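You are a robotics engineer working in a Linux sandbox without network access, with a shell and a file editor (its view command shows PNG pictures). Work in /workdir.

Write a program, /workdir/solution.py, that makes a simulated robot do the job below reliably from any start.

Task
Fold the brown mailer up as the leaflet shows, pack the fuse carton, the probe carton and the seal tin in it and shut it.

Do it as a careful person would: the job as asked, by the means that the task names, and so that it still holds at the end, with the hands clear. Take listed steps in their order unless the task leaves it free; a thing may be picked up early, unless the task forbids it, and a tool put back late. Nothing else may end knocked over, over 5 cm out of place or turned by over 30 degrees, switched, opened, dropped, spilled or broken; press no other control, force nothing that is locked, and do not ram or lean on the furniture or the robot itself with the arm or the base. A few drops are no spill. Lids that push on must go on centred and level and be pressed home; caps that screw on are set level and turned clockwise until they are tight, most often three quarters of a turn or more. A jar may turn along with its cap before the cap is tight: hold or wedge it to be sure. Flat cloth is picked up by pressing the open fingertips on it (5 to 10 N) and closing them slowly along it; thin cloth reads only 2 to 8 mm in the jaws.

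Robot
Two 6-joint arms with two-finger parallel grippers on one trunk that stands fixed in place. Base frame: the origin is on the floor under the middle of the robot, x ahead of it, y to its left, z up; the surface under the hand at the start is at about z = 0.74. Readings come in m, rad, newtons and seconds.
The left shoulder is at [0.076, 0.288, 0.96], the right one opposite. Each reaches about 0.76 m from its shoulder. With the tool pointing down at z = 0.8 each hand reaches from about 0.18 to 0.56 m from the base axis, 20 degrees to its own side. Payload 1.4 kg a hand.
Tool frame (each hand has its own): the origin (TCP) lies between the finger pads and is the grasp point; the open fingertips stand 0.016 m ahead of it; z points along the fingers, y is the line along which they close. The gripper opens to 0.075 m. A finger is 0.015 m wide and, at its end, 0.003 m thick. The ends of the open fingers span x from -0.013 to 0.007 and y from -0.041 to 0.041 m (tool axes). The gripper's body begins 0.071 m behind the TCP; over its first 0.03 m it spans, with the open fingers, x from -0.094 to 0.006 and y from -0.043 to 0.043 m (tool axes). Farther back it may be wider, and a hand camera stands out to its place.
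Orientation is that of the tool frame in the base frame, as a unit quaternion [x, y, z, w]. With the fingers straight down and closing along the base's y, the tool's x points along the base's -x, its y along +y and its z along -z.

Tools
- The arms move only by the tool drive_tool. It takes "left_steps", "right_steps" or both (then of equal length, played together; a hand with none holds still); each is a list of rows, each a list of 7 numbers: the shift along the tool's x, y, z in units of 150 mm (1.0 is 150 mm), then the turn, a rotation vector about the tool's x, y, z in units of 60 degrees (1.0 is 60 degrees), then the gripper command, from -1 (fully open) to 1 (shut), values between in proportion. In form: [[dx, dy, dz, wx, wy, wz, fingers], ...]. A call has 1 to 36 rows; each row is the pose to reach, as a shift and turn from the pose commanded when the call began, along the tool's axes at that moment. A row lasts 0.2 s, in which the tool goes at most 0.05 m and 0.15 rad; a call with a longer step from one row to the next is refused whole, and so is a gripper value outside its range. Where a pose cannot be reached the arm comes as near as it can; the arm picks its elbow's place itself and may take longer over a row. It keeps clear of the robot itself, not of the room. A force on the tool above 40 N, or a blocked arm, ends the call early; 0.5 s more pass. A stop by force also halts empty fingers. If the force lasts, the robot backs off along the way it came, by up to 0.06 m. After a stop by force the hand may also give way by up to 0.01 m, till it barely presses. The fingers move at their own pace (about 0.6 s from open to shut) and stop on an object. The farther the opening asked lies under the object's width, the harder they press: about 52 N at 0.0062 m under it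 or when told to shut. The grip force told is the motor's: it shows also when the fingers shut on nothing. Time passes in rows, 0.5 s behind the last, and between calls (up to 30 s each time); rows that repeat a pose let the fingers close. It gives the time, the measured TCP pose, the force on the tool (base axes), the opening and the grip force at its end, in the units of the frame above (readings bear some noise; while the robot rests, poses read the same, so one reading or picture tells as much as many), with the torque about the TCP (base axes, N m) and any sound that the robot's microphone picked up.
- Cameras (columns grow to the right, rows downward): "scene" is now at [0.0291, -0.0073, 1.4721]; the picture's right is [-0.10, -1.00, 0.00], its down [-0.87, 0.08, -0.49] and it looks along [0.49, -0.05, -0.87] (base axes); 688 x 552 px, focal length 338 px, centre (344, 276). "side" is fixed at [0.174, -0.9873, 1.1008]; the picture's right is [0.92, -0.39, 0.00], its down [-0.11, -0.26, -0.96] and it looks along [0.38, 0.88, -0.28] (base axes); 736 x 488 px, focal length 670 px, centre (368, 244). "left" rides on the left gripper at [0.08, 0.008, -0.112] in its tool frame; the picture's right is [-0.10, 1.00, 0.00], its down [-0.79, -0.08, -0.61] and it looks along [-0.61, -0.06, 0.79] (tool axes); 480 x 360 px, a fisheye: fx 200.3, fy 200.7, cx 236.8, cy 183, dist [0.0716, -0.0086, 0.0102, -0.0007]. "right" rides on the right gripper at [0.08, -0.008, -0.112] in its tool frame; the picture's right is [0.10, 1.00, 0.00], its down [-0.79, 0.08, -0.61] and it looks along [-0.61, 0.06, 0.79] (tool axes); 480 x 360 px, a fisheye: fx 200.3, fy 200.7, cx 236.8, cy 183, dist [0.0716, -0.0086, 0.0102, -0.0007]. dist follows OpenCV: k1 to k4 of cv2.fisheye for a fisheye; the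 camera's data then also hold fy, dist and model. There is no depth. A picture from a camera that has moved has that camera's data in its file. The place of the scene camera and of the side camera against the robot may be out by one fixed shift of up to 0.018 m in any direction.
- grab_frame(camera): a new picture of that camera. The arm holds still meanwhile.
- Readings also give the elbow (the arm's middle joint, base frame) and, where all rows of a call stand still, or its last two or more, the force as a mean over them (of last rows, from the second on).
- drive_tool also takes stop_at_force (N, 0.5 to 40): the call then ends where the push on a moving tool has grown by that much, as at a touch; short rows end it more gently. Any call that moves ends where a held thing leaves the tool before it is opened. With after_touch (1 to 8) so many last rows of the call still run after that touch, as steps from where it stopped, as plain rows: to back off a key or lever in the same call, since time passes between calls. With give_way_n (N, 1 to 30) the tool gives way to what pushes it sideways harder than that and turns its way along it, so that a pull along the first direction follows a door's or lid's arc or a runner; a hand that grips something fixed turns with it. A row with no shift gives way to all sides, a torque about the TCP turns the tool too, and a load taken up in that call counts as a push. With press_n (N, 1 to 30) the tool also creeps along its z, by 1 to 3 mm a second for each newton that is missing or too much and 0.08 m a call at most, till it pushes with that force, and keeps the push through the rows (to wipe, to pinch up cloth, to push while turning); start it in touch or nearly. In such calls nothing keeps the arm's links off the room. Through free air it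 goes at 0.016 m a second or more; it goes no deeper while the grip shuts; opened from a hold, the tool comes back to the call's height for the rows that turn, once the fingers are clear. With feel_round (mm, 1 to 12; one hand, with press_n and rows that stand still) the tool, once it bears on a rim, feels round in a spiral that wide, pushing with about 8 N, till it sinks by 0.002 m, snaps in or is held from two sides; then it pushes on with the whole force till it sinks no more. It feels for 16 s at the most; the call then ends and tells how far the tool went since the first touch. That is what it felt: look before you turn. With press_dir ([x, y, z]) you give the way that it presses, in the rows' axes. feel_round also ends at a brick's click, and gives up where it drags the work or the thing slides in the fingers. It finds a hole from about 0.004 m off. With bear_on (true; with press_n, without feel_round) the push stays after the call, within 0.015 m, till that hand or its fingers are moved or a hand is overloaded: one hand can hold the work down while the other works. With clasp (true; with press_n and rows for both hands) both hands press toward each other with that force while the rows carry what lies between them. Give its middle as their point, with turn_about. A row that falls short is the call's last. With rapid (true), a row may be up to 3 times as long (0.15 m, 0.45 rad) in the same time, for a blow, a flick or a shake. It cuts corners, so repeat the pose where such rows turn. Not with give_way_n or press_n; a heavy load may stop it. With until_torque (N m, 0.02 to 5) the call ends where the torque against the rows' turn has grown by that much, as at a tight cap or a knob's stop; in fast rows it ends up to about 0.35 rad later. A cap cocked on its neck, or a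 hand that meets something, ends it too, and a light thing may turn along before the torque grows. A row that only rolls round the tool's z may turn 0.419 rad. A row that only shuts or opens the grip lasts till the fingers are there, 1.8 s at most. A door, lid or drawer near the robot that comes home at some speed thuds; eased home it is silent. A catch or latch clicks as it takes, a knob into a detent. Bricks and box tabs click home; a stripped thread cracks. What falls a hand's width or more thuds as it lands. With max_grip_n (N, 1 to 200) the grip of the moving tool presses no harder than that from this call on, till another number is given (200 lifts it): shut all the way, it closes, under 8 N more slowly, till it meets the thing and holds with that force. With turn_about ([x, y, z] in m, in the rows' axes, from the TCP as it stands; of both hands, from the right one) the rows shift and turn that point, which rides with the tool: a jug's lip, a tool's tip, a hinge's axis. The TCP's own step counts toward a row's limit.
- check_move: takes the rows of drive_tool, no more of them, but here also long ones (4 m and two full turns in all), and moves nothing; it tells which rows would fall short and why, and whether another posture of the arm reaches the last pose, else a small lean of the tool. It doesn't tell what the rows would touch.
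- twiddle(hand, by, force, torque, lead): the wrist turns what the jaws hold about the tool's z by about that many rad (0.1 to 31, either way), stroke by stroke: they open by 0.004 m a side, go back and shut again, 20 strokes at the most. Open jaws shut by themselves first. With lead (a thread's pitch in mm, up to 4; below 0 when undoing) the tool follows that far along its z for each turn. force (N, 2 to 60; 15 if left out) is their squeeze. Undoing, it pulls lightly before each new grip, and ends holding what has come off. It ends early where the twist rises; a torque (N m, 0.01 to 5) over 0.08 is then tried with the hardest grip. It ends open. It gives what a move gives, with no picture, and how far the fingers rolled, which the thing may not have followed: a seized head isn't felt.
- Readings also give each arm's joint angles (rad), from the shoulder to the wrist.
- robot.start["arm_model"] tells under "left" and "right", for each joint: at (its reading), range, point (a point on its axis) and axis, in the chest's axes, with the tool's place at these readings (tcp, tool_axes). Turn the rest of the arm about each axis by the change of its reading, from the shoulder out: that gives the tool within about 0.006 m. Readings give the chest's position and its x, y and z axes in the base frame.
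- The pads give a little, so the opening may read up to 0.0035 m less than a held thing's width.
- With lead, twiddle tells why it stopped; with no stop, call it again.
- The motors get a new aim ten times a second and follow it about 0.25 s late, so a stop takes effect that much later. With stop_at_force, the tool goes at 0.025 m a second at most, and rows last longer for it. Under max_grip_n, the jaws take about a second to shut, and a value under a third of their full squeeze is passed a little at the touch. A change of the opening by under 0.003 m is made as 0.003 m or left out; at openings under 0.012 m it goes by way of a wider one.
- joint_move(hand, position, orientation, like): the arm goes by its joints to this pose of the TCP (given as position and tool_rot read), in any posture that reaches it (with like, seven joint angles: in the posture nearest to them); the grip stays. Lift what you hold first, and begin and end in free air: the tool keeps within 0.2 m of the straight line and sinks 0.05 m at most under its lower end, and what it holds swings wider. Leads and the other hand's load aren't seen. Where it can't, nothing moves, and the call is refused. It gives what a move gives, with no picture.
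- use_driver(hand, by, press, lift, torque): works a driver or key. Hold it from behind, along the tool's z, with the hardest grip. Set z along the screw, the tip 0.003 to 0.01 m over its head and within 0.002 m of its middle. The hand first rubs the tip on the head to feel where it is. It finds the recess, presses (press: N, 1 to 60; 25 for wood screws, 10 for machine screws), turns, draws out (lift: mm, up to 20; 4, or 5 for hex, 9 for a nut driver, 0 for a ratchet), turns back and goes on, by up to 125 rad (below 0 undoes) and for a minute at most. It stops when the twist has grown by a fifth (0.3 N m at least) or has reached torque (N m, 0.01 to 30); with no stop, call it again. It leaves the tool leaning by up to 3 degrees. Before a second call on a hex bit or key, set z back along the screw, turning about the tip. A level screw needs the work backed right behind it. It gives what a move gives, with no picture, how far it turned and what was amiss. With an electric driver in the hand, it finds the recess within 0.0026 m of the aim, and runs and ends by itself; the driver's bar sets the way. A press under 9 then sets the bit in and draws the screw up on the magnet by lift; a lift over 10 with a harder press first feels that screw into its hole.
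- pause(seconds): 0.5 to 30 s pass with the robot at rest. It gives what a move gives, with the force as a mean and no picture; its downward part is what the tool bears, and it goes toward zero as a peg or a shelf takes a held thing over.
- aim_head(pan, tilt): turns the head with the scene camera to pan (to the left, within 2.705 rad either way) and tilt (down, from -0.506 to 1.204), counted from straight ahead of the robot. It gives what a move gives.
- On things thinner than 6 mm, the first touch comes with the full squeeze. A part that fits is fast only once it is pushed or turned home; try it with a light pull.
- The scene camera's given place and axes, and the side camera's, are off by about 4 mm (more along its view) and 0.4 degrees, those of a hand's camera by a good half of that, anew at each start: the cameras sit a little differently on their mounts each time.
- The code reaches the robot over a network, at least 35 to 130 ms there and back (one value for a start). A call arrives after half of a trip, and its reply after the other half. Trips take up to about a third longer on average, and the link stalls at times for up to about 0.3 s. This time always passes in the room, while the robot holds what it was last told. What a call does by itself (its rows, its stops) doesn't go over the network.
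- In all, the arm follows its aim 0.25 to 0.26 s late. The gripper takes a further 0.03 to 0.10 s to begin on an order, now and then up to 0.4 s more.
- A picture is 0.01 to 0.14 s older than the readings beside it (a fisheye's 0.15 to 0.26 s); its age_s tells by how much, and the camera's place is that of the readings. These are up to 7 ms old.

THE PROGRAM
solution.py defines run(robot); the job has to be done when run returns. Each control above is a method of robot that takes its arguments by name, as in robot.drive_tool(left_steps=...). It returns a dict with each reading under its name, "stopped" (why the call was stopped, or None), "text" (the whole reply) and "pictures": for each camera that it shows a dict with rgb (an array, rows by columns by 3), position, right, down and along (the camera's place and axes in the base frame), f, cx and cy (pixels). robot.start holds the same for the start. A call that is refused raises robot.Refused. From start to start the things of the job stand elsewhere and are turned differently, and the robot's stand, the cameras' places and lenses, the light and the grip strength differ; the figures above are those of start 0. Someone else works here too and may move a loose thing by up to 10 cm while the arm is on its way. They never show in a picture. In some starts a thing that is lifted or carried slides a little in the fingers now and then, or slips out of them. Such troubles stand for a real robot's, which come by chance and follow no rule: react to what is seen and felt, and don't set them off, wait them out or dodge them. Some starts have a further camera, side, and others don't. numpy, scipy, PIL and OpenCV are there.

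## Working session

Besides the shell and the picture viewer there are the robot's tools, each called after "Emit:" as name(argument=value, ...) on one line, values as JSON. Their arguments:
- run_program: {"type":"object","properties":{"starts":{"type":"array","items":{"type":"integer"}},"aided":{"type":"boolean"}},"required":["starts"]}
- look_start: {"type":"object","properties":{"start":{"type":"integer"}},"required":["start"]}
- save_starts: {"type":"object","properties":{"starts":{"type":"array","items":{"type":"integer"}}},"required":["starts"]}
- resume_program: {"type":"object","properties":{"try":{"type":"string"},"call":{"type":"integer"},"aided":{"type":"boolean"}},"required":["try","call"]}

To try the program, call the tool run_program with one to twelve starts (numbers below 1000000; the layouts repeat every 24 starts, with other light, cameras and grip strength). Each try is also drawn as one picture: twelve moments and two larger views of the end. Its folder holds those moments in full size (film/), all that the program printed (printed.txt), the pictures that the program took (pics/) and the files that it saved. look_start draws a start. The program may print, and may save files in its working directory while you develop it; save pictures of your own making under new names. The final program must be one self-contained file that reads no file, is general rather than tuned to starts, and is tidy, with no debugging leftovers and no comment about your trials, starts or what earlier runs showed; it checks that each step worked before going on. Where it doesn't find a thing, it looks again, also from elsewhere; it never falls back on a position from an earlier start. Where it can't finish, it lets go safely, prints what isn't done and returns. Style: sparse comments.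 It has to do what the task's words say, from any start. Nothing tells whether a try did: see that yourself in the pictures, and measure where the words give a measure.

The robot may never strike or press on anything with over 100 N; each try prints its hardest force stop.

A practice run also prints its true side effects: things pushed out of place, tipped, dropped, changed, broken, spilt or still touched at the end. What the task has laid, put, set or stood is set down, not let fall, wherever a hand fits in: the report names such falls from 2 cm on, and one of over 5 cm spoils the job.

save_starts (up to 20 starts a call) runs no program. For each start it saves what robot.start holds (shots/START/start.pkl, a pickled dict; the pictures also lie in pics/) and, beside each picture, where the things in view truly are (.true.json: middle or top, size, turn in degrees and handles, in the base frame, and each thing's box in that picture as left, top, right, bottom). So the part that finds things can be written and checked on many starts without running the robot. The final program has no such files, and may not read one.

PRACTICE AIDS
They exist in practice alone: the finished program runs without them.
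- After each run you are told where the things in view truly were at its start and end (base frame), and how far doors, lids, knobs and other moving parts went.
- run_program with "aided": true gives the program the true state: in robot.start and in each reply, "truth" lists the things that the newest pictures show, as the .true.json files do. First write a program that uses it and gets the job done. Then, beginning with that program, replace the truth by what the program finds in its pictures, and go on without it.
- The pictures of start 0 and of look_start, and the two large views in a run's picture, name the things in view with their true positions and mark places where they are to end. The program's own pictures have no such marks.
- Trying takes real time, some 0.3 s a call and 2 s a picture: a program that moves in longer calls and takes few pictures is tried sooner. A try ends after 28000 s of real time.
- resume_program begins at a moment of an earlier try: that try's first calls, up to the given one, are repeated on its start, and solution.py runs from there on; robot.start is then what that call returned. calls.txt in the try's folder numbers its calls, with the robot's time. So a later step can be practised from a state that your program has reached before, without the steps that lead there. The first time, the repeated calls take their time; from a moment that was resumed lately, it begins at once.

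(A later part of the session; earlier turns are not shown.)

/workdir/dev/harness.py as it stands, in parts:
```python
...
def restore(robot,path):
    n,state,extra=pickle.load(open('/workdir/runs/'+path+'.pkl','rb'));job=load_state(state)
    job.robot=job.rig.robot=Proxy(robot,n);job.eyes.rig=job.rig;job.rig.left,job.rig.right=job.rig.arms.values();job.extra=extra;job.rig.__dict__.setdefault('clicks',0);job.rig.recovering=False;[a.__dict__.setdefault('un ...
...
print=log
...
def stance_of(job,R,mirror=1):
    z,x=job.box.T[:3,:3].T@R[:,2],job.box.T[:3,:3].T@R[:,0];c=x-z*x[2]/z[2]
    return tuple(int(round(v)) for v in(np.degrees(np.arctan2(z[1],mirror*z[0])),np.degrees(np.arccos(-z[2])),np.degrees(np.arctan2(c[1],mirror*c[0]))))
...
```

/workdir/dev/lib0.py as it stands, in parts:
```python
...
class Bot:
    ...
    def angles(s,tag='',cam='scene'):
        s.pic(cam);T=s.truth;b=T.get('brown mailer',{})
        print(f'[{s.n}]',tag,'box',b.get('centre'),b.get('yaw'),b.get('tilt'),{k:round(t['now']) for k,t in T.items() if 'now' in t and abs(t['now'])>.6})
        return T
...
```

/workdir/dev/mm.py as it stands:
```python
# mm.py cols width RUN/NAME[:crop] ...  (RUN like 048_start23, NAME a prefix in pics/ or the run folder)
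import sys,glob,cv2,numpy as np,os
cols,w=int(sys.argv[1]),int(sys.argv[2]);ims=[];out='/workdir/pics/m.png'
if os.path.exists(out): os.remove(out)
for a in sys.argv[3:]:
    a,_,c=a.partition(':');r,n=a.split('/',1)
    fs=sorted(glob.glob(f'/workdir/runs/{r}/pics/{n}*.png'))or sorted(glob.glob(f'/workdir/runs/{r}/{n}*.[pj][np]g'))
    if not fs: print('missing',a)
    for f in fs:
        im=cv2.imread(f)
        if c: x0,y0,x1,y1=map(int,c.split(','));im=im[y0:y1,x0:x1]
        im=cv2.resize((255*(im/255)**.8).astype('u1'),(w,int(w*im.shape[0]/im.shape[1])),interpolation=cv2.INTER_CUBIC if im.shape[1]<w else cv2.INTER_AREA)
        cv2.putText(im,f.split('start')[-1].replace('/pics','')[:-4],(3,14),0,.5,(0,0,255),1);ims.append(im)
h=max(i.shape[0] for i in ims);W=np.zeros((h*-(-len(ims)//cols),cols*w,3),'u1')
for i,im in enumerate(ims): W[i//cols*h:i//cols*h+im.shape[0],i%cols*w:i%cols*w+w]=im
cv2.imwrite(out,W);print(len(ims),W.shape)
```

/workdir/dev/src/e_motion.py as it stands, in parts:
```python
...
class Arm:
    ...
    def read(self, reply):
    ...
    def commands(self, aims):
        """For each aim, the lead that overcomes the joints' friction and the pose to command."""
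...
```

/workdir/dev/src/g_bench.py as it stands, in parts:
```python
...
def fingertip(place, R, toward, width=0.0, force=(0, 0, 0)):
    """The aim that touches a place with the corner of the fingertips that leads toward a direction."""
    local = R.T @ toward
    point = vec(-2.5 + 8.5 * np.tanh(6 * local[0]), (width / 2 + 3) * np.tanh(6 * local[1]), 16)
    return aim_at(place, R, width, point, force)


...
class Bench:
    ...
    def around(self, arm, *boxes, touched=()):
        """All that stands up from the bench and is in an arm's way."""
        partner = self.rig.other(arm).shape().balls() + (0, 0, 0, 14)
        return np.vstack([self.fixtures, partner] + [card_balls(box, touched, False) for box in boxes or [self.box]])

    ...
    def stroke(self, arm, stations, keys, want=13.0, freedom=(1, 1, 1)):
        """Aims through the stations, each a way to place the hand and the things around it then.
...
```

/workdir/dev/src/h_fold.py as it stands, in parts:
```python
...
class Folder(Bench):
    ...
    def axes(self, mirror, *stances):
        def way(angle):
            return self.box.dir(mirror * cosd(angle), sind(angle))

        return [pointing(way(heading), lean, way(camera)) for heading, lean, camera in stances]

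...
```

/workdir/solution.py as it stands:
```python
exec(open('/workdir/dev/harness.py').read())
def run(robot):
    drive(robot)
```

```bash
cd /workdir/dev/src; cat h_fold.py
```

```text
LIMIT = 140.0
PALM_EDGE = (3, 0, -58)


def finger(place, R, inward, width, toward, force=(0, 0, 0)):
    """The aim that puts the inner edge of the open gripper's outer fingertip at a place."""
    corner = -2.5 + 8.5 * np.tanh(6 * R[:, 0] @ toward)
    return aim_at(place, R, width, (corner, -np.sign(R[:, 1] @ inward) * width / 2, 16), force)


def rolled(m):
    return {name + SIDE[m]: 90.0 for name in ("outer", "top", "inner", "front_ear", "back_ear")}


class Folder(Bench):
    """The ways of holding, lifting and folding the card.

    A stance gives the hand's heading, its lean from the vertical and the side of its camera, in the mailer's
    frame; mirror is -1 where the mailer's left and right are to be swapped."""

    def axes(self, mirror, *stances):
        def way(angle):
            return self.box.dir(mirror * cosd(angle), sind(angle))

        return [pointing(way(heading), lean, way(camera)) for heading, lean, camera in stances]

    def hold(self, arm, x, y, keys, force, *shapes):
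        """Presses the card onto the bench at a place, clear of the shapes that the mailer is to take."""
        place = self.box.at(x, y, 2 * HALF)
        if arm.engaged and np.linalg.norm(arm.spot() - place) < 12:
            return
        self.park(self.rig.other(arm))
        self.free(arm)
        aim, = self.stroke(arm, [(lambda R: fingertip(place, R, -EZ), self.around(arm, *shapes))], keys, want=5)
        self.approach(arm, aim, 30 * unit(EZ - aim.T[:3, 2]))
        self.move(arm, aim, aim.but(force=-force * EZ), speed=40)

    def brace(self, arm, push):
        """Lets the other hand, if it holds the card down, lean against a push that this one is to make."""
        holder = self.rig.other(arm)
        if holder.aim.force[2] < -5:
            self.move(holder, holder.aim.but(force=holder.aim.force * EZ - 0.4 * push * (1, 1, 0)))

    def pry(self, arm, panel, edge, angles, push, keys):
        """Lifts a lying panel by friction: a fingertip bears on its edge and takes it up until its creases give."""
        flat = self.box
        inward = -flat.dir(*PANELS[panel][2])
        stations = []
        for t in np.linspace(0, 1, 7) ** 1.3:
            box = flat.but({k: flat.angles[k] + t * (a - flat.angles[k]) for k, a in angles.items()})
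            F = box.frames()[panel]
            force = push * min(1, 1.75 - 1.25 * t) * (-F[:3, :3] @ vec(*PANELS[panel][2], 0) + 0.25 * min(1, 2.5 * t) * F[:3, 2])
            stations.append((partial(finger, apply(F, (*edge, 0.5)), inward=inward, width=45, toward=-EZ, force=force),
                             self.around(arm, box, touched=[name for k in angles for name in offspring(k)])))
        way = self.stroke(arm, stations, keys, freedom=(0, 0.5, 0))
        first = way[0].but(force=-3 * EZ)
        self.approach(arm, first.shifted(-7 * inward), 25 * EZ)
        self.move(arm, first.shifted(-7 * inward), speed=20)
        self.brace(arm, push * inward)
        self.move(arm, first.shifted(4 * inward), first.shifted(4 * inward).but(force=4.5 * inward - 3 * EZ), speed=20)
        self.note("pry in", arm)
        miss = arm.spot() - first.spot()
        if miss @ inward < 9:
            way = [aim.shifted(miss) for aim in way]
            self.move(arm, way[0].but(force=way[0].force - 2 * EZ), *way[1:], speed=40)
            self.note("pry up", arm)
        off = arm.aim.but(force=(0, 0, 0))
        self.move(arm, off, off.shifted(-12 * unit(arm.aim.force) + 4 * EZ), speed=50)
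        self.brace(arm, np.zeros(3))
        self.withdraw(arm, 10 * EZ - 40 * inward)
        self.box = flat.but({k: max(flat.angles[k], 0.5 * (a - 18)) for k, a in angles.items()})

    def resistance(self, box, crease, panel, spot):
        """The push on a panel that keeps its crease folded as in box."""
        point, axis = crease_line(crease)
        frames = box.frames()
        normal, F = frames[panel][:3, 2], frames[crease]
        lever = cross(apply(frames[panel], (*spot, 0)) - apply(F, point), normal) @ (F[:3, :3] @ axis)
        strain = np.clip((box.angles[crease] - self.box.angles[crease]) / 28, 0, 1)
        return strain * (0.45 + 0.011 * box.angles[crease]) * crease_length(crease) / max(lever, 40) * normal

    def sweep_way(self, arm, crease, panel, spot, angles, keys, bent=None):
        """Aims for the shut fingertips that push a panel round its crease through the given angles."""
        stations = []
        for a in angles:
            box = self.box.but({crease: a} | (bent or {}))
            F, force = box.frames()[panel], self.resistance(box, crease, panel, spot)
            stations.append((partial(fingertip, apply(F, (*spot, 0)), toward=F[:3, 2], force=force),
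                             self.around(arm, box, touched=offspring(crease))))
        return self.stroke(arm, stations, keys)

    def crease(self, arm, crease, panel, spot, keys, dwell, end=LIMIT, bent=None, drag=0.0):
        """Folds a panel as far as it goes and keeps it there, so that it springs back to about upright."""
        angles = np.linspace(self.box.angles[crease] - 6, end, 12)
        way = self.sweep_way(arm, crease, panel, spot, angles, keys, bent)
        way = [aim.but(force=aim.force - drag * np.linalg.norm(aim.force) * EZ) for aim in way]
        out = unit(way[0].spot() - way[1].spot()) - way[0].T[:3, 2]
        self.approach(arm, way[0], 22 * unit(out * (1, 1, 0) + max(out[2], 0) * EZ))
        self.fold_along(arm, way, angles, crease, dwell)

    def fold_along(self, arm, way, angles, crease, dwell):
        if np.linalg.norm(way[-1].force) > 4:
            self.brace(arm, way[-4].force)
        self.move(arm, *way, way[-1].but(force=1.2 * way[-1].force), speed=60)
        self.note("creased", arm)
        for seconds in np.diff(np.r_[np.arange(0, dwell, 30), dwell]):
            self.rig.take(self.robot.pause(seconds=float(seconds)))
        rest = 0.6 * angles[-1] - 8 + 0.9 * np.sqrt(dwell)
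        back = [aim.but(force=aim.force * max(a - rest, 0) / (angles[-1] - rest))
                for aim, a in zip(way, angles) if a > rest - 22]
        self.move(arm, *back[::-1], speed=80)
        self.box = self.box.but({crease: rest})
        self.withdraw(arm)

    def get_under(self, arm, crease, panel, spot, angles, keys, bent=None):
        """Slips the open gripper's outer finger under a raised edge; gives the aims that take it round a crease."""
        inward, stations = -self.box.dir(*PANELS[panel][2]), []
        for a in angles:
            share = min(1, (a - angles[0]) / 25)
            box = self.box.but({crease: a} | {k: self.box.angles[k] * (1 - share) + b * share for k, b in (bent or {}).items()})
            F = box.frames()[panel]
            place, force = apply(F, (*spot, 0 if stations else -10)), self.resistance(box, crease, panel, spot)
            place[2] = max(place[2], BENCH + 4)
            stations.append((partial(finger, place, inward=inward, width=36, toward=F[:3, 2] - EZ, force=force),
                             self.around(arm, box, touched=offspring(crease))))
        way = self.stroke(arm, stations, keys, freedom=(0.5, 0.5, 0.5))
        outside = way[0].shifted(-26 * inward + 2 * EZ)
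        self.approach(arm, outside, 25 * EZ - 10 * inward)
        self.move(arm, outside, way[0], speed=30)
        self.note("under", arm)
        return way

    def leaning(self, m, inward, rearward):
        """Axes for a hand at a side wall, its fingers tilted toward the middle and toward the lid."""
        return axes(self.box.dir(-m * np.tan(np.radians(inward)), np.tan(np.radians(rearward)), -1), self.box.dir(0, -1))

    def side_shape(self, arm, m, rise, first, second):
        """The inner wall's frame with a side folded so, and the things around the hand then."""
        outer, top, inner, *ears = rolled(m)
        box = self.box.but({outer: rise, top: first, inner: second} | {k: max(rise, self.box.angles[k]) for k in ears})
        return box.frames()[inner], self.around(arm, box, touched=rolled(m))

    def break_top(self, arm, m):
        """Pushes a raised side close above its top crease, so that this one gives before the inner wall's does."""
        up, first, second = (self.box.angles[k] for k in list(rolled(m))[:3])
        course = [(rise, first + 2 * t, second + 2 * t, t) for rise, t in zip(np.linspace(up - 12, 88, 5), np.linspace(0, 2.5, 5))]
        course += [(90, fold, second + 12, 7.5) for fold in np.linspace(first + 22, 100, 4)]
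        stations = []
        for *shape, push in course:
            F, things = self.side_shape(arm, m, *shape)
            force = push * (F[:3, 2] if sum(shape) < 170 else self.box.dir(-0.15 * m, 0, -1.1))
            stations.append((partial(fingertip, apply(F, (m * (INNER_X + 16), -8, 0)), toward=F[:3, 2], force=force), things))
        way = self.stroke(arm, stations, [self.leaning(m, *tilts) for tilts in ((58, 28), (48, 33), (20, 33))])
        self.approach(arm, way[0], self.box.dir(m * 25, 0, 5))
        self.move(arm, *way[:6], speed=40, still=3)
        self.note("top loaded", arm)
        self.move(arm, *way[6:], speed=40, still=8)
        self.note("top broken", arm)
        off = way[-1].but(force=(0, 0, 0))
        self.move(arm, off, off.shifted(self.box.dir(m * 25, 0, 35)), off.shifted(self.box.dir(m * 75, 0, 60)))
        self.box, arm.engaged = self.box.but(dict(zip(rolled(m), (49, 52, second + 2)))), False

    def roll_way(self, arm, m):
        """Aims with which the inner finger rolls a side's inner wall over the ears while the outer one backs the wall."""
        up, first, second = (self.box.angles[k] for k in list(rolled(m))[:3])
        course = [(up - 9, first - 3, second - 3)] + [(up + t * (88 - up), first + 20 * t, second + 12 * t) for t in np.linspace(0, 1, 4)]
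        for fold in np.linspace(first + second + 32, 180, 7)[1:]:
            top = np.interp(fold, (first + second + 32, 160, 180), (first + 20, 90, 64))
            course.append((90, top, fold - top))

        def straddle(place, backing, force, R):
            across = R[:, 1] * np.sign(R[:, 1] @ self.box.dir(m, 0))
            width = np.clip(((backing - place) @ across).max(), 0, OPEN)
            return finger(place, R, self.box.dir(m, 0), width, -EZ, force)

        stations, keys = [], []
        for rise, top, inner in course:
            (F, things), turn = self.side_shape(arm, m, rise, top, inner), rise + top + inner
            place = apply(F, (m * (INNER_X + np.interp(turn, (195, 270), (50, 42))), -8, 0))
            wall, clear = self.box.but({"outer" + SIDE[m]: rise}), np.interp(turn, (150, 180, 240), (90, 16, 0))
            backing = [wall.on("outer" + SIDE[m], m * (FLOOR_X + h), -8, -clear) for h in (min(place[2] - BENCH, WALL), WALL + 1)]
            force = np.interp(rise - up, (0, 30), (0, 1)) * np.interp(turn, (115, 200), (1.5, 3)) * F[:3, 2]
            stations.append((partial(straddle, place, np.array(backing), force if turn < 180 else force * EZ), things))
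            keys.append(self.leaning(m, np.interp(turn, (55, 143, 210, 270), (53, 27, 3, -5)), 34))
        return self.stroke(arm, stations, keys[::5], freedom=(0.3, 0.5, 0.2))

    def roll_in(self, arm, m):
        """Rolls a side's inner wall over the ears; tells whether the jaws have ended astride the wall."""
        way = self.roll_way(arm, m)
        self.approach(arm, way[0], 25 * unit(way[0].spot() - way[1].spot() + 5 * EZ))
        for part, tag in ((way[:5], "half"), (way[5:9], "more"), (way[9:], "rolled")):
            done = self.move(arm, *part, speed=40, still=2)
            self.note(tag, arm)
            if not done:
                return False
        return True

    def astride(self, arm, wall, width, force=0.0, lift=0.0):
        """The aim for jaws astride the front wall (0) or a rolled side (1 or -1), with the palm on its top."""
        if wall:
            place, heading = (wall * (100.5 - np.clip(width, 10, 18) / 2), -22), (0, 1)
        else:
            place, heading = (-arm.side * 55, -FLOOR_Y), (arm.side, 0)
        way = self.box.dir(*heading)
        return aim_at(self.box.at(*place, WALL + 4 + lift), pointing(way, 38, -way), width, PALM_EDGE, -force * EZ)

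    def hold_wall(self, arm, wall, goal=None):
        """Takes a wall in the jaws, slides the mailer to a pose if one is given, and presses it on the bench."""
        above = self.astride(arm, wall, 36.0)
        self.approach(arm, above, 55 * EZ - 30 * above.T[:3, 2])
        self.move(arm, self.astride(arm, wall, 0.0, 0, 3), still=5, max_grip_n=25)
        if goal is not None:
            way = []
            for T in swing(self.box.T, goal):
                self.box = self.box.but(T=T)
                way.append(self.astride(arm, wall, 0.0, 0, 3))
            self.move(arm, *way, speed=70)
        self.move(arm, self.astride(arm, wall, 0.0, 13), speed=30, still=2)

    def seat(self, arm, m):
        """With the jaws astride a rolled side, squeezes it and presses its top with the palm till the tabs drop in."""
        clicks = self.rig.clicks
        self.move(arm, arm.aim.but(width=max(arm.aim.width, 27.0)), speed=30, still=2)
        self.move(arm, self.astride(arm, m, 27.0, 0, 10), self.astride(arm, m, 27.0), speed=30)
        self.note("astride", arm)
        for press in (4, 12, 20):
            self.move(arm, self.astride(arm, m, 20.0, press), self.astride(arm, m, 0.0, press), speed=30, still=5, max_grip_n=200)
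            self.note("shut", arm)
            self.move(arm, self.astride(arm, m, 0.0, 26), speed=30, still=3)
            self.note("pressed", arm)
            self.move(arm, self.astride(arm, m, 0.0, 6), speed=30, still=3)
            self.note("eased", arm)
            if self.rig.clicks >= clicks + 2:
                break
        self.free(arm)
        self.box = self.box.but(rolled(m))

    def hold_ears(self, arm, m, stance, out=44.0, force=11.0):
        """Lays a finger across each ear of one side and draws them down and together, which rights both walls."""
        edge = np.interp(out, (36, 58), (125.5, 113))
        R, way = self.axes(-m, stance)[0], []
        for t in np.linspace(0, 1, 4):
            box = self.box.but({wall: self.box.angles[wall] * (1 - t) + 93 * t for wall in ("front", "back")})
            a, b = (box.on(wall + "_ear" + SIDE[m], m * (EAR_X + out), side * edge, HALF) for wall, side in (("front", -1), ("back", 1)))
            way.append(aim_at((a + b) / 2, R, min((b - a) @ box.dir(0, 1) - 7, OPEN), (6, 0, 0), -(0.6 + 0.4 * t) * force * EZ))
        self.approach(arm, way[0], 30 * EZ)
        self.move(arm, way[0].but(force=(0, 0, 0)), way[0], speed=20)
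        self.note("on ears", arm)
        self.move(arm, *way[1:], speed=8, still=3)
        self.note("ears held", arm)
        self.box = box.but({"front": 90, "back": 90})

    def grip(self, arm, force):
        self.rig.move({arm: [arm.aim.but(width=0.0)]}, speed=50, still=6, max_grip_n=force)

    def let_go(self, arm, width):
        self.rig.move({arm: [arm.aim.but(width=width)]}, speed=50, still=2, max_grip_n=200)

    def lead_by_tuck(self, arm, goal):
        """Takes the upright tuck flap in the jaws and slides the mailer to a pose by it."""
        m = arm.side
        hand = pose((-m * 62, 292, HALF), axes(vec(m * sind(57), -cosd(57), 0), vec(-m * cosd(57), -sind(57), 0)))
        boxes = [self.box.but(T=T) for T in swing(self.box.T, goal)]
        way = [Aim(box.frames()["tuck"] @ hand, 0.0) for box in boxes]
        self.approach(arm, way[0].but(width=50.0), -55 * way[0].T[:3, 2])
        self.grip(arm, 20)
        self.move(arm, *way[1:], speed=90)
        self.box = boxes[-1]
        self.let_go(arm, 50.0)
        self.withdraw(arm, -55 * arm.aim.T[:3, 2])

    def note(self, *words):
        pass
```

```bash
cd /workdir; for s in 8 11; do echo "#### $s"; grep "^stand" runs/049_start$s/out.txt; sed -n '/DONE 4 /,$p' runs/049_start$s/out.txt | grep -v "checkpoint" | cut -c1-200 | head -50; done
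```

```text
#### 8
stand [ 545. -215.] -74.0 limits [ 185.   745.  -666.4  640. ] doubt [np.float64(2.7), np.float64(3.1)]
== DONE 4 the back wall real 502
[239] fit  m=0.93 n=255 [385.5  42.7 740. ] -178.5 | true [376, 41, 741] -179.0 
[244] -- turn the mailer
[246] fit  m=1.00 n=207 [430.8   3.2 740. ] -90.1 | true [422, 4, 741] -90.0 front=10~1(nan) back=83~1(nan) lid=4~1(nan)
== DONE 5 turning the mailer real 528
   stroke left room 5 bend 26 [(10, 47, 180)]
[249] fit  m=0.67 n=196 [430.6   3.5 740. ] -90.1 | true [422, 4, 741] -90.0 
   stroke right room -17 bend 22 [(100, 45, 0), (134, 50, -7), (164, 57, -14)]
trying to fold the front wall: the right hand has no room
[254] -- fold the front wall
[256] fit  m=1.00 n=273 [430.8   2.7 740. ] -90.2 | true [422, 4, 741] -90.0 front=10~1(nan) back=83~0(nan)
   stroke left room 5 bend 26 [(10, 47, 180)]
[259] fit  m=0.68 n=197 [430.8   3.4 740. ] -90.1 | true [422, 4, 741] -90.0 
   stroke right room -17 bend 26 [(100, 45, 0), (134, 50, -7), (164, 57, -14)]
trying to fold the front wall: the right hand has no room
[264] -- fold the front wall
[266] fit  m=1.00 n=273 [430.9   2.7 740. ] -90.2 | true [422, 4, 741] -90.0 front=10~1(nan) back=83~0(nan)
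   stroke left room 5 bend 26 [(10, 47, 180)]
[269] fit  m=0.69 n=198 [430.9   3.3 740. ] -90.0 | true [422, 4, 741] -90.0 
   stroke right room -18 bend 16 [(100, 45, 0), (134, 50, -7), (164, 57, -14)]
trying to fold the front wall: the right hand has no room
[274] -- fold the front wall
[276] fit  m=1.00 n=272 [431.1   2.6 740. ] -90.2 | true [422, 3, 741] -90.0 front=10~1(nan) back=83~0(nan)
== FAILED the front wall Failed('could not fold the front wall')
  File "/workdir/dev/src/z_job.py", line 29, in step
    raise Failed(f"could not {what}")

#### 11
stand [ 597.5 -205. ] -93.0 limits [ 206.   766.  -672.4  632. ] doubt [np.float64(2.5), np.float64(2.6)]
== DONE 4 the back wall real 548
[272] fit  m=0.97 n=253 [385.8  34.7 740. ] -178.4 | true [379, 38, 741] -178.0 
[277] -- turn the mailer
[279] fit  m=1.00 n=181 [428.4   5.  740. ] -89.9 | true [422, 11, 742] -89.0 front=9~1(nan) back=82~1(nan) lid=3~1(nan)
== DONE 5 turning the mailer real 574
[282] fit  m=0.58 n=264 [428.7   5.1 740. ] -89.9 | true [422, 11, 742] -89.0 
   stroke right room -4 bend 29 [(100, 45, 0), (134, 50, -7), (164, 57, -14)]
   ![286] right hand out of reach, approached as far as the arm can: row 1 (row 1: the arm would meet the robot's body; short by 0.01 m and 0.0 rad)
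   ![289] right hand out of reach, approached as far as the arm can: row 2 (row 2: the arm would meet the robot's body; short by 0.003 m and 0.0 rad)
[291] under r at [  56.6 -148.8   23.7] off [0. 0. 0.] push [ 0.2  0.9 -1.1] felt [ 0.1  0.8 -0.9] w 35.3
[292] under box [422, 11, 741] -89.0 0 back=81 front=11 back_ear+=-1 lid=4 back_ear-=-1
   ![293] stopped in row 2 (left hand): the arm was blocked (hand on something outside); the commanded pose is now the measured one
[295] creased r at [ 75.6 -19.   19.7] off [ 16.6   3.  -19.4] push [0.4 1.8 0.1] felt [ 0.3  2.5 -0.8] w 35.7
[296] creased box [495, 16, 749] -74.0 7 front=21 back=71 outer+=1 back_ear+=-1 back_ear-=-1 lid=3
[299] -- fold the front wall
[301] fit  m=0.99 n=306 [506.6  13.  740. ] -77.3 | true [501, 21, 741] -77.0 front=12~0(12) back=71~0(72)
[310] fit  m=0.52 n=279 [507.1  13.3 740. ] -77.2 | true [501, 21, 741] -77.0 
[315] slid l at [-68.1 -48.1   4.7] off [2.1 4.8 1.7] push [-0.5 -4.3 -7.5] felt [-2.6 -4.  -6.9] w 0.0
[316] slid box [444, 8, 741] -88.0 0 back_ear-=-1 back=71 front=12 back_ear+=-1
[316] slid r at [ 126.2 -133.1    2.1] off [-0.7  0.5 -0.9] push [ -0.3  -2.1 -10.5] felt [-0.6 -3.7 -7.7] w 0.0
[317] slid box [444, 8, 741] -88.0 0 back_ear-=-1 back=71 front=12 back_ear+=-1
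[318] slid on l at [-68.5 -50.9   4.7] off [3.7 6.7 1.8] push [-0.8 -4.8 -7. ] felt [-1.5 -4.1 -6.3] w 0.0
[319] slid on box [442, 8, 741] -88.0 0 back_ear-=-1 back=71 front=12 back_ear+=-1
[319] slid on r at [ 126.3 -134.     2. ] off [-1.2  0.2 -1.1] push [ -0.2  -1.9 -10.7] felt [ 0.6 -2.  -8. ] w 0.0
[320] slid on box [442, 8, 741] -88.0 0 back_ear-=-1 back=71 front=12 back_ear+=-1
[321] -- move the mailer
[324] fit  m=1.00 n=186 [447.6   1.  740. ] -88.1 | true [442, 8, 741] -88.0 
[327] fit  m=0.57 n=267 [447.6   0.9 740. ] -88.1 | true [442, 8, 741] -88.0 
   ![329] stopped in row 8 (left hand): the arm was blocked (hand on something outside); the commanded pose is now the measured one
[334] under r at [  58.  -116.6    3.9] off [-1.   0.6 -0.1] push [ 0.1 -0.3  0.2] felt [-0.8  0.7  0.2] w 36.1
[335] under box [442, 8, 741] -88.0 0 back=71 front=12 back_ear+=-1 lid=3 back_ear-=-1
[336] creased r at [ 74.8 -11.1  27. ] off [ 15.8  10.9 -12.1] push [ 1.8 -0.7  1.1] felt [ 0.3  1.7 -0.8] w 35.0
[337] creased box [523, 11, 748] -74.0 5 front=35 back=70 outer+=2 back_ear+=-1 back_ear-=-1 lid=3
[340] -- fold the front wall
[342] fit  m=0.99 n=270 [516.9   2.7 740. ] -76.1 | true [511, 10, 742] -75.0 front=18~1(18) back=72~0(72)
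[350] fit  m=0.53 n=277 [517.2   2.6 740. ] -75.9 | true [511, 10, 742] -75.0 
[355] slid l at [-82.4 -52.9   4.9] off [1.8 5.5 1.9] push [-0.7 -3.8 -8.6] felt [-0.9 -3.8 -6.3] w 0.0
[356] slid box [447, 5, 741] -89.0 0 back_ear-=-1 back=71 front=18 back_ear+=-1
[356] slid r at [ 110.4 -142.1    1.6] off [-0.5  1.5 -1.4] push [-0.2 -4.6 -5.9] felt [-1.4 -2.3 -6.7] w 0.0
[357] slid box [446, 5, 741] -89.0 0 back_ear-=-1 back=71 front=18 back_ear+=-1
[358] slid on l at [-83.5 -55.7   4.8] off [2.5 8.2 1.8] push [-1.1 -4.8 -7.1] felt [-0.3 -3.7 -6.4] w 0.0
[359] slid on box [445, 6, 741] -89.0 0 back_ear-=-1 front=18 back=71 back_ear+=-1
[359] slid on r at [ 110.3 -143.3    1.5] off [-1.1  1.8 -1.5] push [-0.2 -4.4 -6.4] felt [-1.  -3.7 -8.8] w 0.0
[360] slid on box [445, 6, 741] -89.0 0 back_ear-=-1 front=18 back=71 back_ear+=-1
[361] -- move the mailer
[364] fit  m=1.00 n=186 [450.1  -0.5 740. ] -89.0 | true [444, 6, 742] -88.0 
[367] fit  m=0.56 n=271 [450.1  -0.5 740. ] -88.9 | true [444, 6, 742] -88.0 
   ![369] stopped in row 8 (left hand): the arm was blocked (hand on something outside); the commanded pose is now the measured one
[374] under r at [  59.6 -115.3    5.9] off [0.6 1.8 0.3] push [-0.2 -1.7  2.2] felt [-1.5  1.4 -0.8] w 35.7
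[375] under box [444, 6, 741] -88.0 0 back=71 front=18 back_ear+=-1 lid=3 back_ear-=-1
```

```bash
cd /workdir; python3 dev/mm.py 3 500 049_start11/fit_282_ 049_start11/fit_279_scene:170,200,1200,850 049_start8/fit_249_ 049_start8/fit_246_scene:170,200,1200,850; cat dev/src/c_body.py; cat dev/stands.json
```

```text
6 (802, 1500, 3)


def block(xs, ys, zs):
    return np.array([(x, y, z) for x in xs for y in ys for z in zs], float)


def rod(a, b, radius):
    along = unit(b - a)
    u = unit(cross(along, EX if abs(along[0]) < 0.8 else EY))
    ring = [radius * (cosd(t) * u + sind(t) * cross(along, u)) for t in range(0, 360, 45)]
    return np.array([end + r for end in (a, b) for r in ring])


def faces(piece):
    return np.unique(np.round(ConvexHull(piece).equations, 4), axis=0)


def edge_points(piece, count):
    i, j = np.triu_indices(len(piece), 1)
    return np.vstack([piece] + [piece[i] + t * (piece[j] - piece[i]) for t in np.linspace(0, 1, count + 2)[1:-1]])


# Convex pieces of a gripper in its tool frame; the finger is the +y one, shut.
FINGER = np.vstack([block((-11, 6), (0, 3), [16]), block((-94, 6), (2, 23), [-58]), block((-94, 6), (2, 23), [-72])])
PALM = [block((-94, 6), (-43, 43), (-72, -100)), block((66, 105), (-22, 22), (-105, -142))]
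FINGER_FACES, PALM_FACES = faces(FINGER), [faces(piece) for piece in PALM]
PLATE = block((-300, 140), (-420, 420), (800, 890))


def hand_pieces(width):
    finger = FINGER + (0, width / 2, 0)
    return [finger, finger * (1, -1, 1)] + PALM


def limbs(T, points, dirs):
    """The rest of an arm as capsules: two ends and a radius each."""
    _, shoulder, elbow, wrist, side_motor, roll = points
    up = cross(dirs[2], unit(wrist - elbow))
    up *= np.sign(up @ (elbow - shoulder))
    inward = dirs[4] * np.sign(dirs[4] @ (roll - side_motor))
    return [
        (*apply(T, [(-15, 0, -140), (80, 0, -125)]), 11),
        (*apply(T, [(-44, 0, -115), (-44, 0, -175)]), 36),
        (side_motor + 25 * inward, side_motor - 25 * inward, 40),
        (wrist - 20 * dirs[3], wrist + 20 * dirs[3], 42),
        (wrist, side_motor, 36),
        (elbow + 55 * up, wrist, 38),
        (elbow + 55 * up, elbow, 54),
        (shoulder, elbow, 42),
    ]


def from_segment(P, a, b):
    t = np.clip((P - a) @ (b - a) / ((b - a) @ (b - a)), 0, 1)
    return np.sqrt(np.sum((P - a - t[:, None] * (b - a)) ** 2, axis=1))


def balls(points, radius):
    return np.column_stack([points, np.full(len(points), radius)])


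def apart(first, second):
    return (cdist(first[:, :3], second[:, :3]) - first[:, 3:] - second[:, 3]).min()


class Shape:
    """The room that an arm takes up in one posture."""

    def __init__(self, chain, q, width):
        self.T, points, dirs = chain.links(q)
        self.width, self.limbs = width, limbs(self.T, points, dirs)

    def pieces(self):
        hand = [apply(self.T, piece) for piece in hand_pieces(self.width)]
        return hand + [rod(a - 0.6 * r * unit(b - a), b + 0.6 * r * unit(b - a), r) for a, b, r in self.limbs]

    def balls(self, hand_count=3):
        hand = np.vstack([edge_points(piece, hand_count) for piece in hand_pieces(self.width)])
        hand = hand[np.unique(np.round(hand / 10), axis=0, return_index=True)[1]]
        rest = [balls(np.linspace(a, b, 2 + int(np.linalg.norm(b - a) / 20)), r) for a, b, r in self.limbs]
        return np.vstack([balls(apply(self.T, hand), 0)] + rest)

    def from_balls(self, things):
        if not len(things):
            return np.inf
        P, radius = things[:, :3], things[:, 3]
        least = min((from_segment(P, a, b) - radius).min() - r for a, b, r in self.limbs)
        local = (P - self.T[:3, 3]) @ self.T[:3, :3]
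        near = np.sum((local - (0, 0, -65)) ** 2, axis=1) < (190 + radius) ** 2
        if near.any():
            local, radius = local[near], radius[near]
            tests = [(local, planes) for planes in PALM_FACES]
            tests += [(local * (1, s, 1) - (0, self.width / 2, 0), FINGER_FACES) for s in (1, -1)]
            least = min([least] + [((Q @ planes[:, :3].T + planes[:, 3]).max(1) - radius).min() for Q, planes in tests])
        return least

    def from_furniture(self, tips=True):
        """Distance from the bench top and from the plate that the arms stand on."""
        hand = np.vstack(hand_pieces(self.width))
        hand = apply(self.T, hand if tips else hand[hand[:, 2] < 0])
        ends = np.array([(*p, r) for a, b, r in self.limbs[:-2] for p in (a, b)])
        things = np.vstack([balls(hand, 0), ends])
        outside = np.maximum(things[:, :3] - PLATE.max(0), PLATE.min(0) - things[:, :3])
        plate = np.linalg.norm(np.maximum(outside, 0), axis=1) - 15
        return (np.minimum(plate, things[:, 2] - BENCH) - things[:, 3]).min()


def make_skins(step):
    skins = {}
    for name, (_, _, _, outline) in PANELS.items():
        outline = np.array(outline, np.float32)
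        (x0, y0), (x1, y1) = outline.min(0), outline.max(0)
        grid = [(x, y) for x in np.arange(x0, x1, step) for y in np.arange(y0, y1, step)]
        inside = [p for p in grid if cv2.pointPolygonTest(outline, tuple(map(float, p)), True) > step / 2]
        flat = np.vstack([resample(outline, step / 2)] + inside)
        skins[name] = np.column_stack([flat, np.full(len(flat), HALF)])
    return skins


SKINS = make_skins(12.0)
PRESS_SPOTS = [(name, vec(x, y, 2 * HALF)) for name, (_, _, _, outline) in PANELS.items()
               for x in range(-210, 211, 35) for y in range(-105, 300, 35)
               if cv2.pointPolygonTest(np.array(outline, np.float32), (x, y), True) > 18]


def card_balls(box, touched=(), lying=True):
    """The mailer as balls; panels that the hand may touch count as farther off than they are."""
    parts = [balls(apply(F, SKINS[name]), -14.0 if name in touched else HALF) for name, F in box.frames().items()]
    things = np.vstack(parts)
    return things if lying else things[things[:, 2] > BENCH + 6]
{"0": [665, -192.5, -95, 188, 594], "1": [645, -240, -102, 208, 700], "2": [665, -130, -80, 186, 700], "3": [737, -200, -94, 252, 700], "4": [650, -100, -100, 185, 700], "5": [600, -208, -101, 196, 700], "6": [640, -230, -100, 196, 700], "7": [557.5, -95, -75, 185, 748], "8": [532, -230, -73, 185, 700], "9": [700, -42, -94, 202, 700], "10": [650, -200, -80, 185, 640], "11": [585, -210, -88, 208, 700], "12": [740, -250, -100, 242, 700], "13": [720, -100, -94, 185, 700], "14": [745, -152, -94, 260, 700], "15": [640, -82, -100, 185, 700], "16": [745, -10, -94, 185, 700], "17": [715, -47, -107, 242, 700], "18": [680, -100, -88, 185, 700], "19": [620, -205, -92, 185, 700], "20": [742, -202, -89, 298, 700], "21": [730, -262, -84, 246, 700], "22": [715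, -167, -87, 242, 700], "23": [632.5, -50, -108, 185, 644]}
```

View /workdir/pics/m.png

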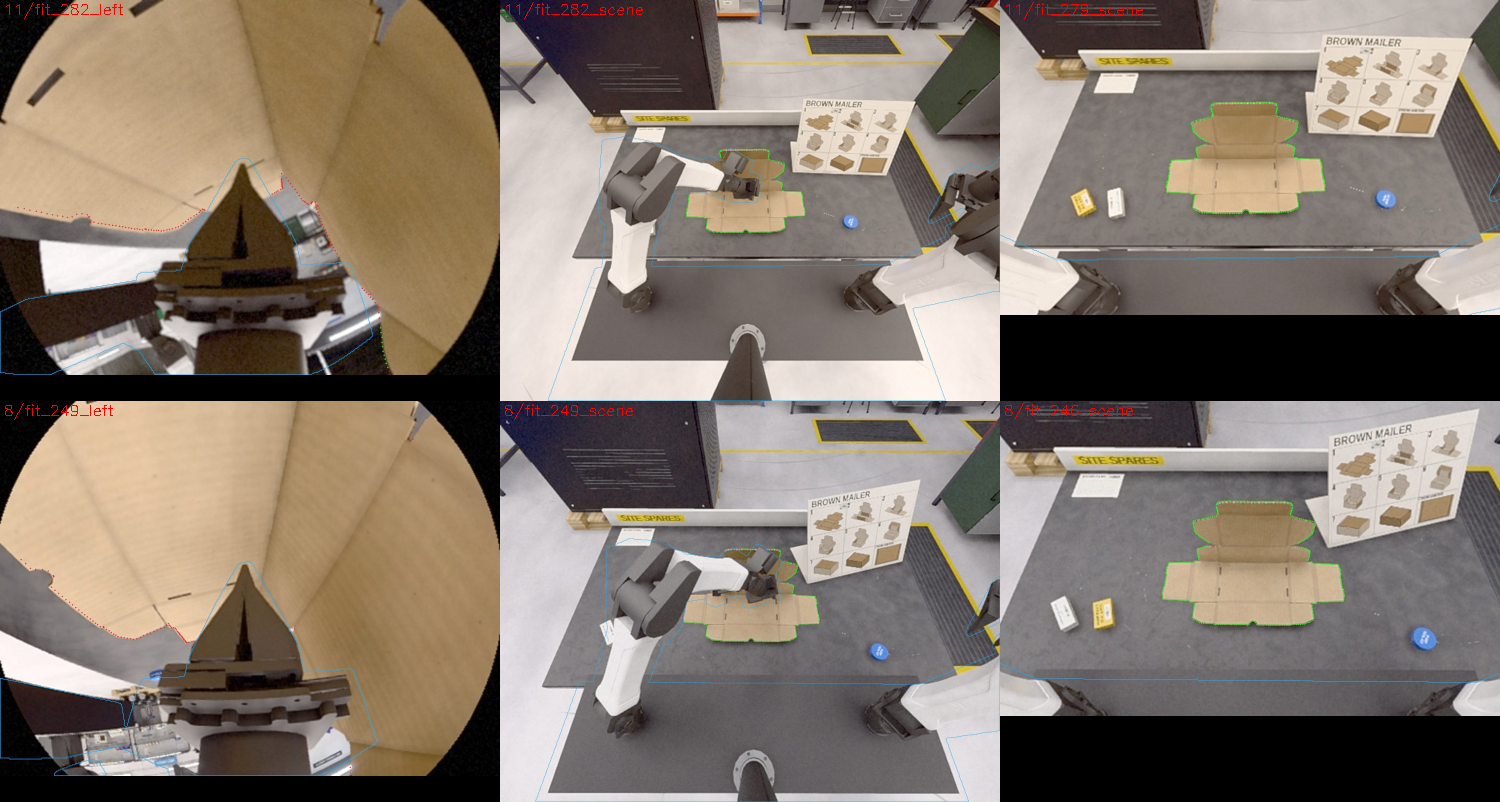

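```bash
cd /workdir; grep -h "blocked" runs/0*/out.txt | sed 's/\[[0-9]*\]//; s/row [0-9]*/row/' | sort | uniq -c; grep -l "blocked" runs/0*/out.txt; cat dev/mock.py | head -120; cat > /tmp/t1.py <<'E'
import os; os.chdir('/tmp')
exec(open('/workdir/dev/harness.py').read()); print=builtins.print
class R: 
    start={}; Refused=Exception
for cp in ['049_start11/cp_6','049_start8/cp_6','049_start0/cp_6','049_start17/cp_6','049_start23/cp_6','048_start7/cp_6','048_start10/cp_6']:
    job=restore(R(),cp); arm=job.rig.left
    place=job.box.at(21,25,3)
    aim,=job.stroke(arm,[(lambda R: fingertip(place,R,-EZ), job.around(arm,job.box.but({'front':138})))],job.axes(1,(10,47,180)),want=5)
    arm.aim=aim
    (_,_,T0),(_,_,T1)=arm.commands([aim,aim.but(force=-14*EZ)])
    print(cp,job.box.T[:2,3],round(job.box.angles['back']),stance_of(job,aim.T[:3,:3]),np.round(job.last_room),np.round(gap(T0,T1),1),np.degrees(arm.chain.ik(T1)-arm.chain.ik(T0)), np.degrees(arm.chain.ik(T0)).round())
E
python3 /tmp/t1.py
```

```text
      5    ! stopped in row (left hand): the arm was blocked (hand on something outside); the commanded pose is now the measured one
      7    ! stopped in row (right hand): the arm was blocked (hand on something outside); the commanded pose is now the measured one
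      6    ! stopped in row (right hand): the arm was blocked; the commanded pose is now the measured one
runs/025_start23/out.txt
runs/030_start23/out.txt
runs/031_start23/out.txt
runs/032_start23/out.txt
runs/034_start23/out.txt
runs/048_start0/out.txt
runs/049_start11/out.txt
runs/049_start16/out.txt
# dry run of solution.py against a kinematic stand-in: python3 mock.py START
import sys,os
D='/tmp/mock'+sys.argv[1];os.makedirs(D,exist_ok=True);os.chdir(D);os.environ.setdefault('DOG','120')
exec(compile(open(os.environ.get('SOL','/workdir/solution.py')).read(),'solution.py','exec'))
STANDS=json.load(open('/workdir/dev/stands.json'));N=int(sys.argv[1]);_S=STANDS[str(N%24)]
find_stand=lambda pic: flat_pose(*_S[:3])
find_bench=lambda pic: (_S[3],_S[4])
_seat=Folder.seat
def _mock_seat(job,arm,m): job.rig.clicks+=1;_seat(job,arm,m);job.rig.clicks+=1
Folder.seat=_mock_seat
JOBS=[]
_init=Bench.__init__
def _mock_init(job,r): _init(job,r);JOBS.append(job)
Bench.__init__=_mock_init
class Mock:
    class Refused(Exception): pass
    def __init__(s,n):
        s.start=start(n);s.ch={h:Chain(s.start['arm_model'][h],s.start['chest position']) for h in HANDS}
        s.T={h:s.ch[h].tool.copy() for h in HANDS};s.w={h:75 for h in HANDS};s.t=0;s.grip={h:200 for h in HANDS};s.held={};s.items=make_items();T=truth(n);s.box=true_box(T)
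        for i in s.items: i.T=flat_pose(*np.array(T[i.name]['centre'][:2])*1000,T[i.name]['yaw'])
        s.mount={h:inv(s.T[h])@Picture(h,s.start['pictures'][h],cast=1).T for h in HANDS}
    def reply(s):
        r={'stopped':None,'text':'time_s: 0','time_s':s.t}
        for h in HANDS:
            q=s.ch[h].ik(s.T[h]);r|={h+'_position':list(s.T[h][:3,3]/1000),h+'_tool_rot':list(Rotation.from_matrix(s.T[h][:3,:3]).as_quat()),h+'_joint angles':list(np.insert(q,2,0)),h+'_width':s.w[h]/1000,h+'_gripper_force':0,h+'_force':[0,0,0],h+'_torque':[0,0,0]}
        return r
    def drive_tool(s,**a):
        for h in HANDS:
            rows=a.get(h+'_steps')
            if not rows: continue
            assert len(rows)<=36;T0=s.T[h]
            for r in rows:
                T=T0@pose(np.array(r[:3])*150,expm(np.array(r[3:6])*np.pi/3));d,t=gap(T,s.T[h]);assert d<=50 and t<=8.6,(d,t);s.T[h]=T;s.w[h]=(1-r[6])*37.5
            n=len(rows);s.grip[h]=a.get('max_grip_n',s.grip[h])
            if h in s.held:
                i,rel=s.held[h];i.T=s.T[h]@rel
                if s.w[h]>i.size[1]: del s.held[h];i.T=flat_pose(*i.T[:2,3],yaw_of(i.T))
                else: s.w[h]=i.size[1]-1
            elif s.w[h]<1 and s.grip[h]<100:
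                s.w[h]=10
                for i in s.items:
                    if np.linalg.norm(i.T[:3,3]-apply(s.T[h],TIP))<35 and s.grip[h]<12: s.held[h]=i,inv(s.T[h])@i.T;s.w[h]=i.size[1]-1
        s.t+=.2*n+.6;return s.reply()
    def joint_move(s,hand,position,orientation,like): s.T[hand]=pose(np.array(position)*1000,Rotation.from_quat(orientation).as_matrix());return s.reply()
    def pause(s,seconds): s.t+=seconds;return s.reply()
    def aim_head(s,**a): return s.reply()
    def check_move(s,**a): return {'text':'every row is in reach'}
    def grab_frame(s,camera):
        d=dict(s.start['pictures'][camera])
        if camera in HANDS:
            T=s.T[camera]@s.mount[camera];d|=dict(position=T[:3,3]/1000,right=T[:3,0],down=T[:3,1],along=T[:3,2])
        job=JOBS[-1];pic=Picture(camera,d,cast=1);pic.given=pic.T.copy();job.eyes.place(pic);m=draw_mailer(pic,(job.box or s.box).frames())
        rgb=np.where(m[...,None]>0,np.array([190,150,105],'u1'),np.array([70,70,70],'u1'))
        for i,c in zip(s.items,((230,230,230),(220,180,30),(30,90,200))): pic.fill(rgb,cv2.convexHull(pic.project(i.corners()).astype('f4'))[:,0],c)
        d['rgb']=rgb
        return {'pictures':{camera:d},'truth':None}
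def _true_q(arm):
    q=arm.chain.ik(arm.aim.T) if hasattr(arm,'aim') else None
    return arm.read_q if q is None else q
Arm.q=property(_true_q)
_restore=restore
def restore(robot,path):
    job=_restore(robot,path)
    for h,a in job.rig.arms.items(): robot.T[h]=a.commanded.copy();robot.w[h]=a.aim.width
    JOBS.append(job)
    for i,j in zip(robot.items,job.items):
        if j.T is not None: i.T=j.T.copy()
    return job
cv2.imwrite=lambda *a:None
t=time.time();run(Mock(N%24));builtins.print(''.join([l[:170].rstrip()+chr(10) for l in open('out.txt') if l[0]!='[' and 'checkpoint' not in l and ('DONE' not in l or os.environ.get('ALL'))][-25:]),'cpu',time.time()-t)
049_start11/cp_6 [428.4   5. ] 82 (17, 38, 171) [ 5. 16.] [107.5  17.9] [0.  5.6 3.5 8.3 1.8 1.2] [ 35.  44. 102.   3.  69. -64.]
049_start8/cp_6 [430.8   3.2] 83 (39, 28, -171) [ 5. 26.] [95.8 15.2] [ 0.   5.6  3.4  6.  -1.   0.9] [ 40.  48.  91.  15.  83. -46.]
049_start0/cp_6 [431.8   3.6] 81 (10, 47, 180) [4. 0.] [107.9  17.9] [0.  5.6 3.4 8.1 4.2 0.6] [ 32.  45. 102.  -6.  55. -57.]
049_start17/cp_6 [427.3   3.3] 81 (13, 43, 180) [5. 5.] [107.2  17.6] [-0.   5.6  3.4  8.1  3.2  0.7] [ 34.  44. 102.  -2.  63. -54.]
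049_start23/cp_6 [431.    2.5] 80 (10, 47, 180) [5. 0.] [108.5  17.9] [0.  5.6 3.4 8.2 4.2 0.6] [ 33.  46. 102.  -6.  58. -55.]
048_start7/cp_6 [430.4   5.3] 81 (13, 43, 180) [5. 5.] [106.4  17.7] [0.  5.6 3.4 8.  3.2 0.7] [ 33.  45. 101.  -1.  61. -51.]
048_start10/cp_6 [430.1   3.6] 82 (11, 45, 178) [5. 4.] [107.6  18. ] [0.  5.6 3.4 8.3 3.6 0.8] [ 33.  45. 103.  -4.  60. -53.]
```

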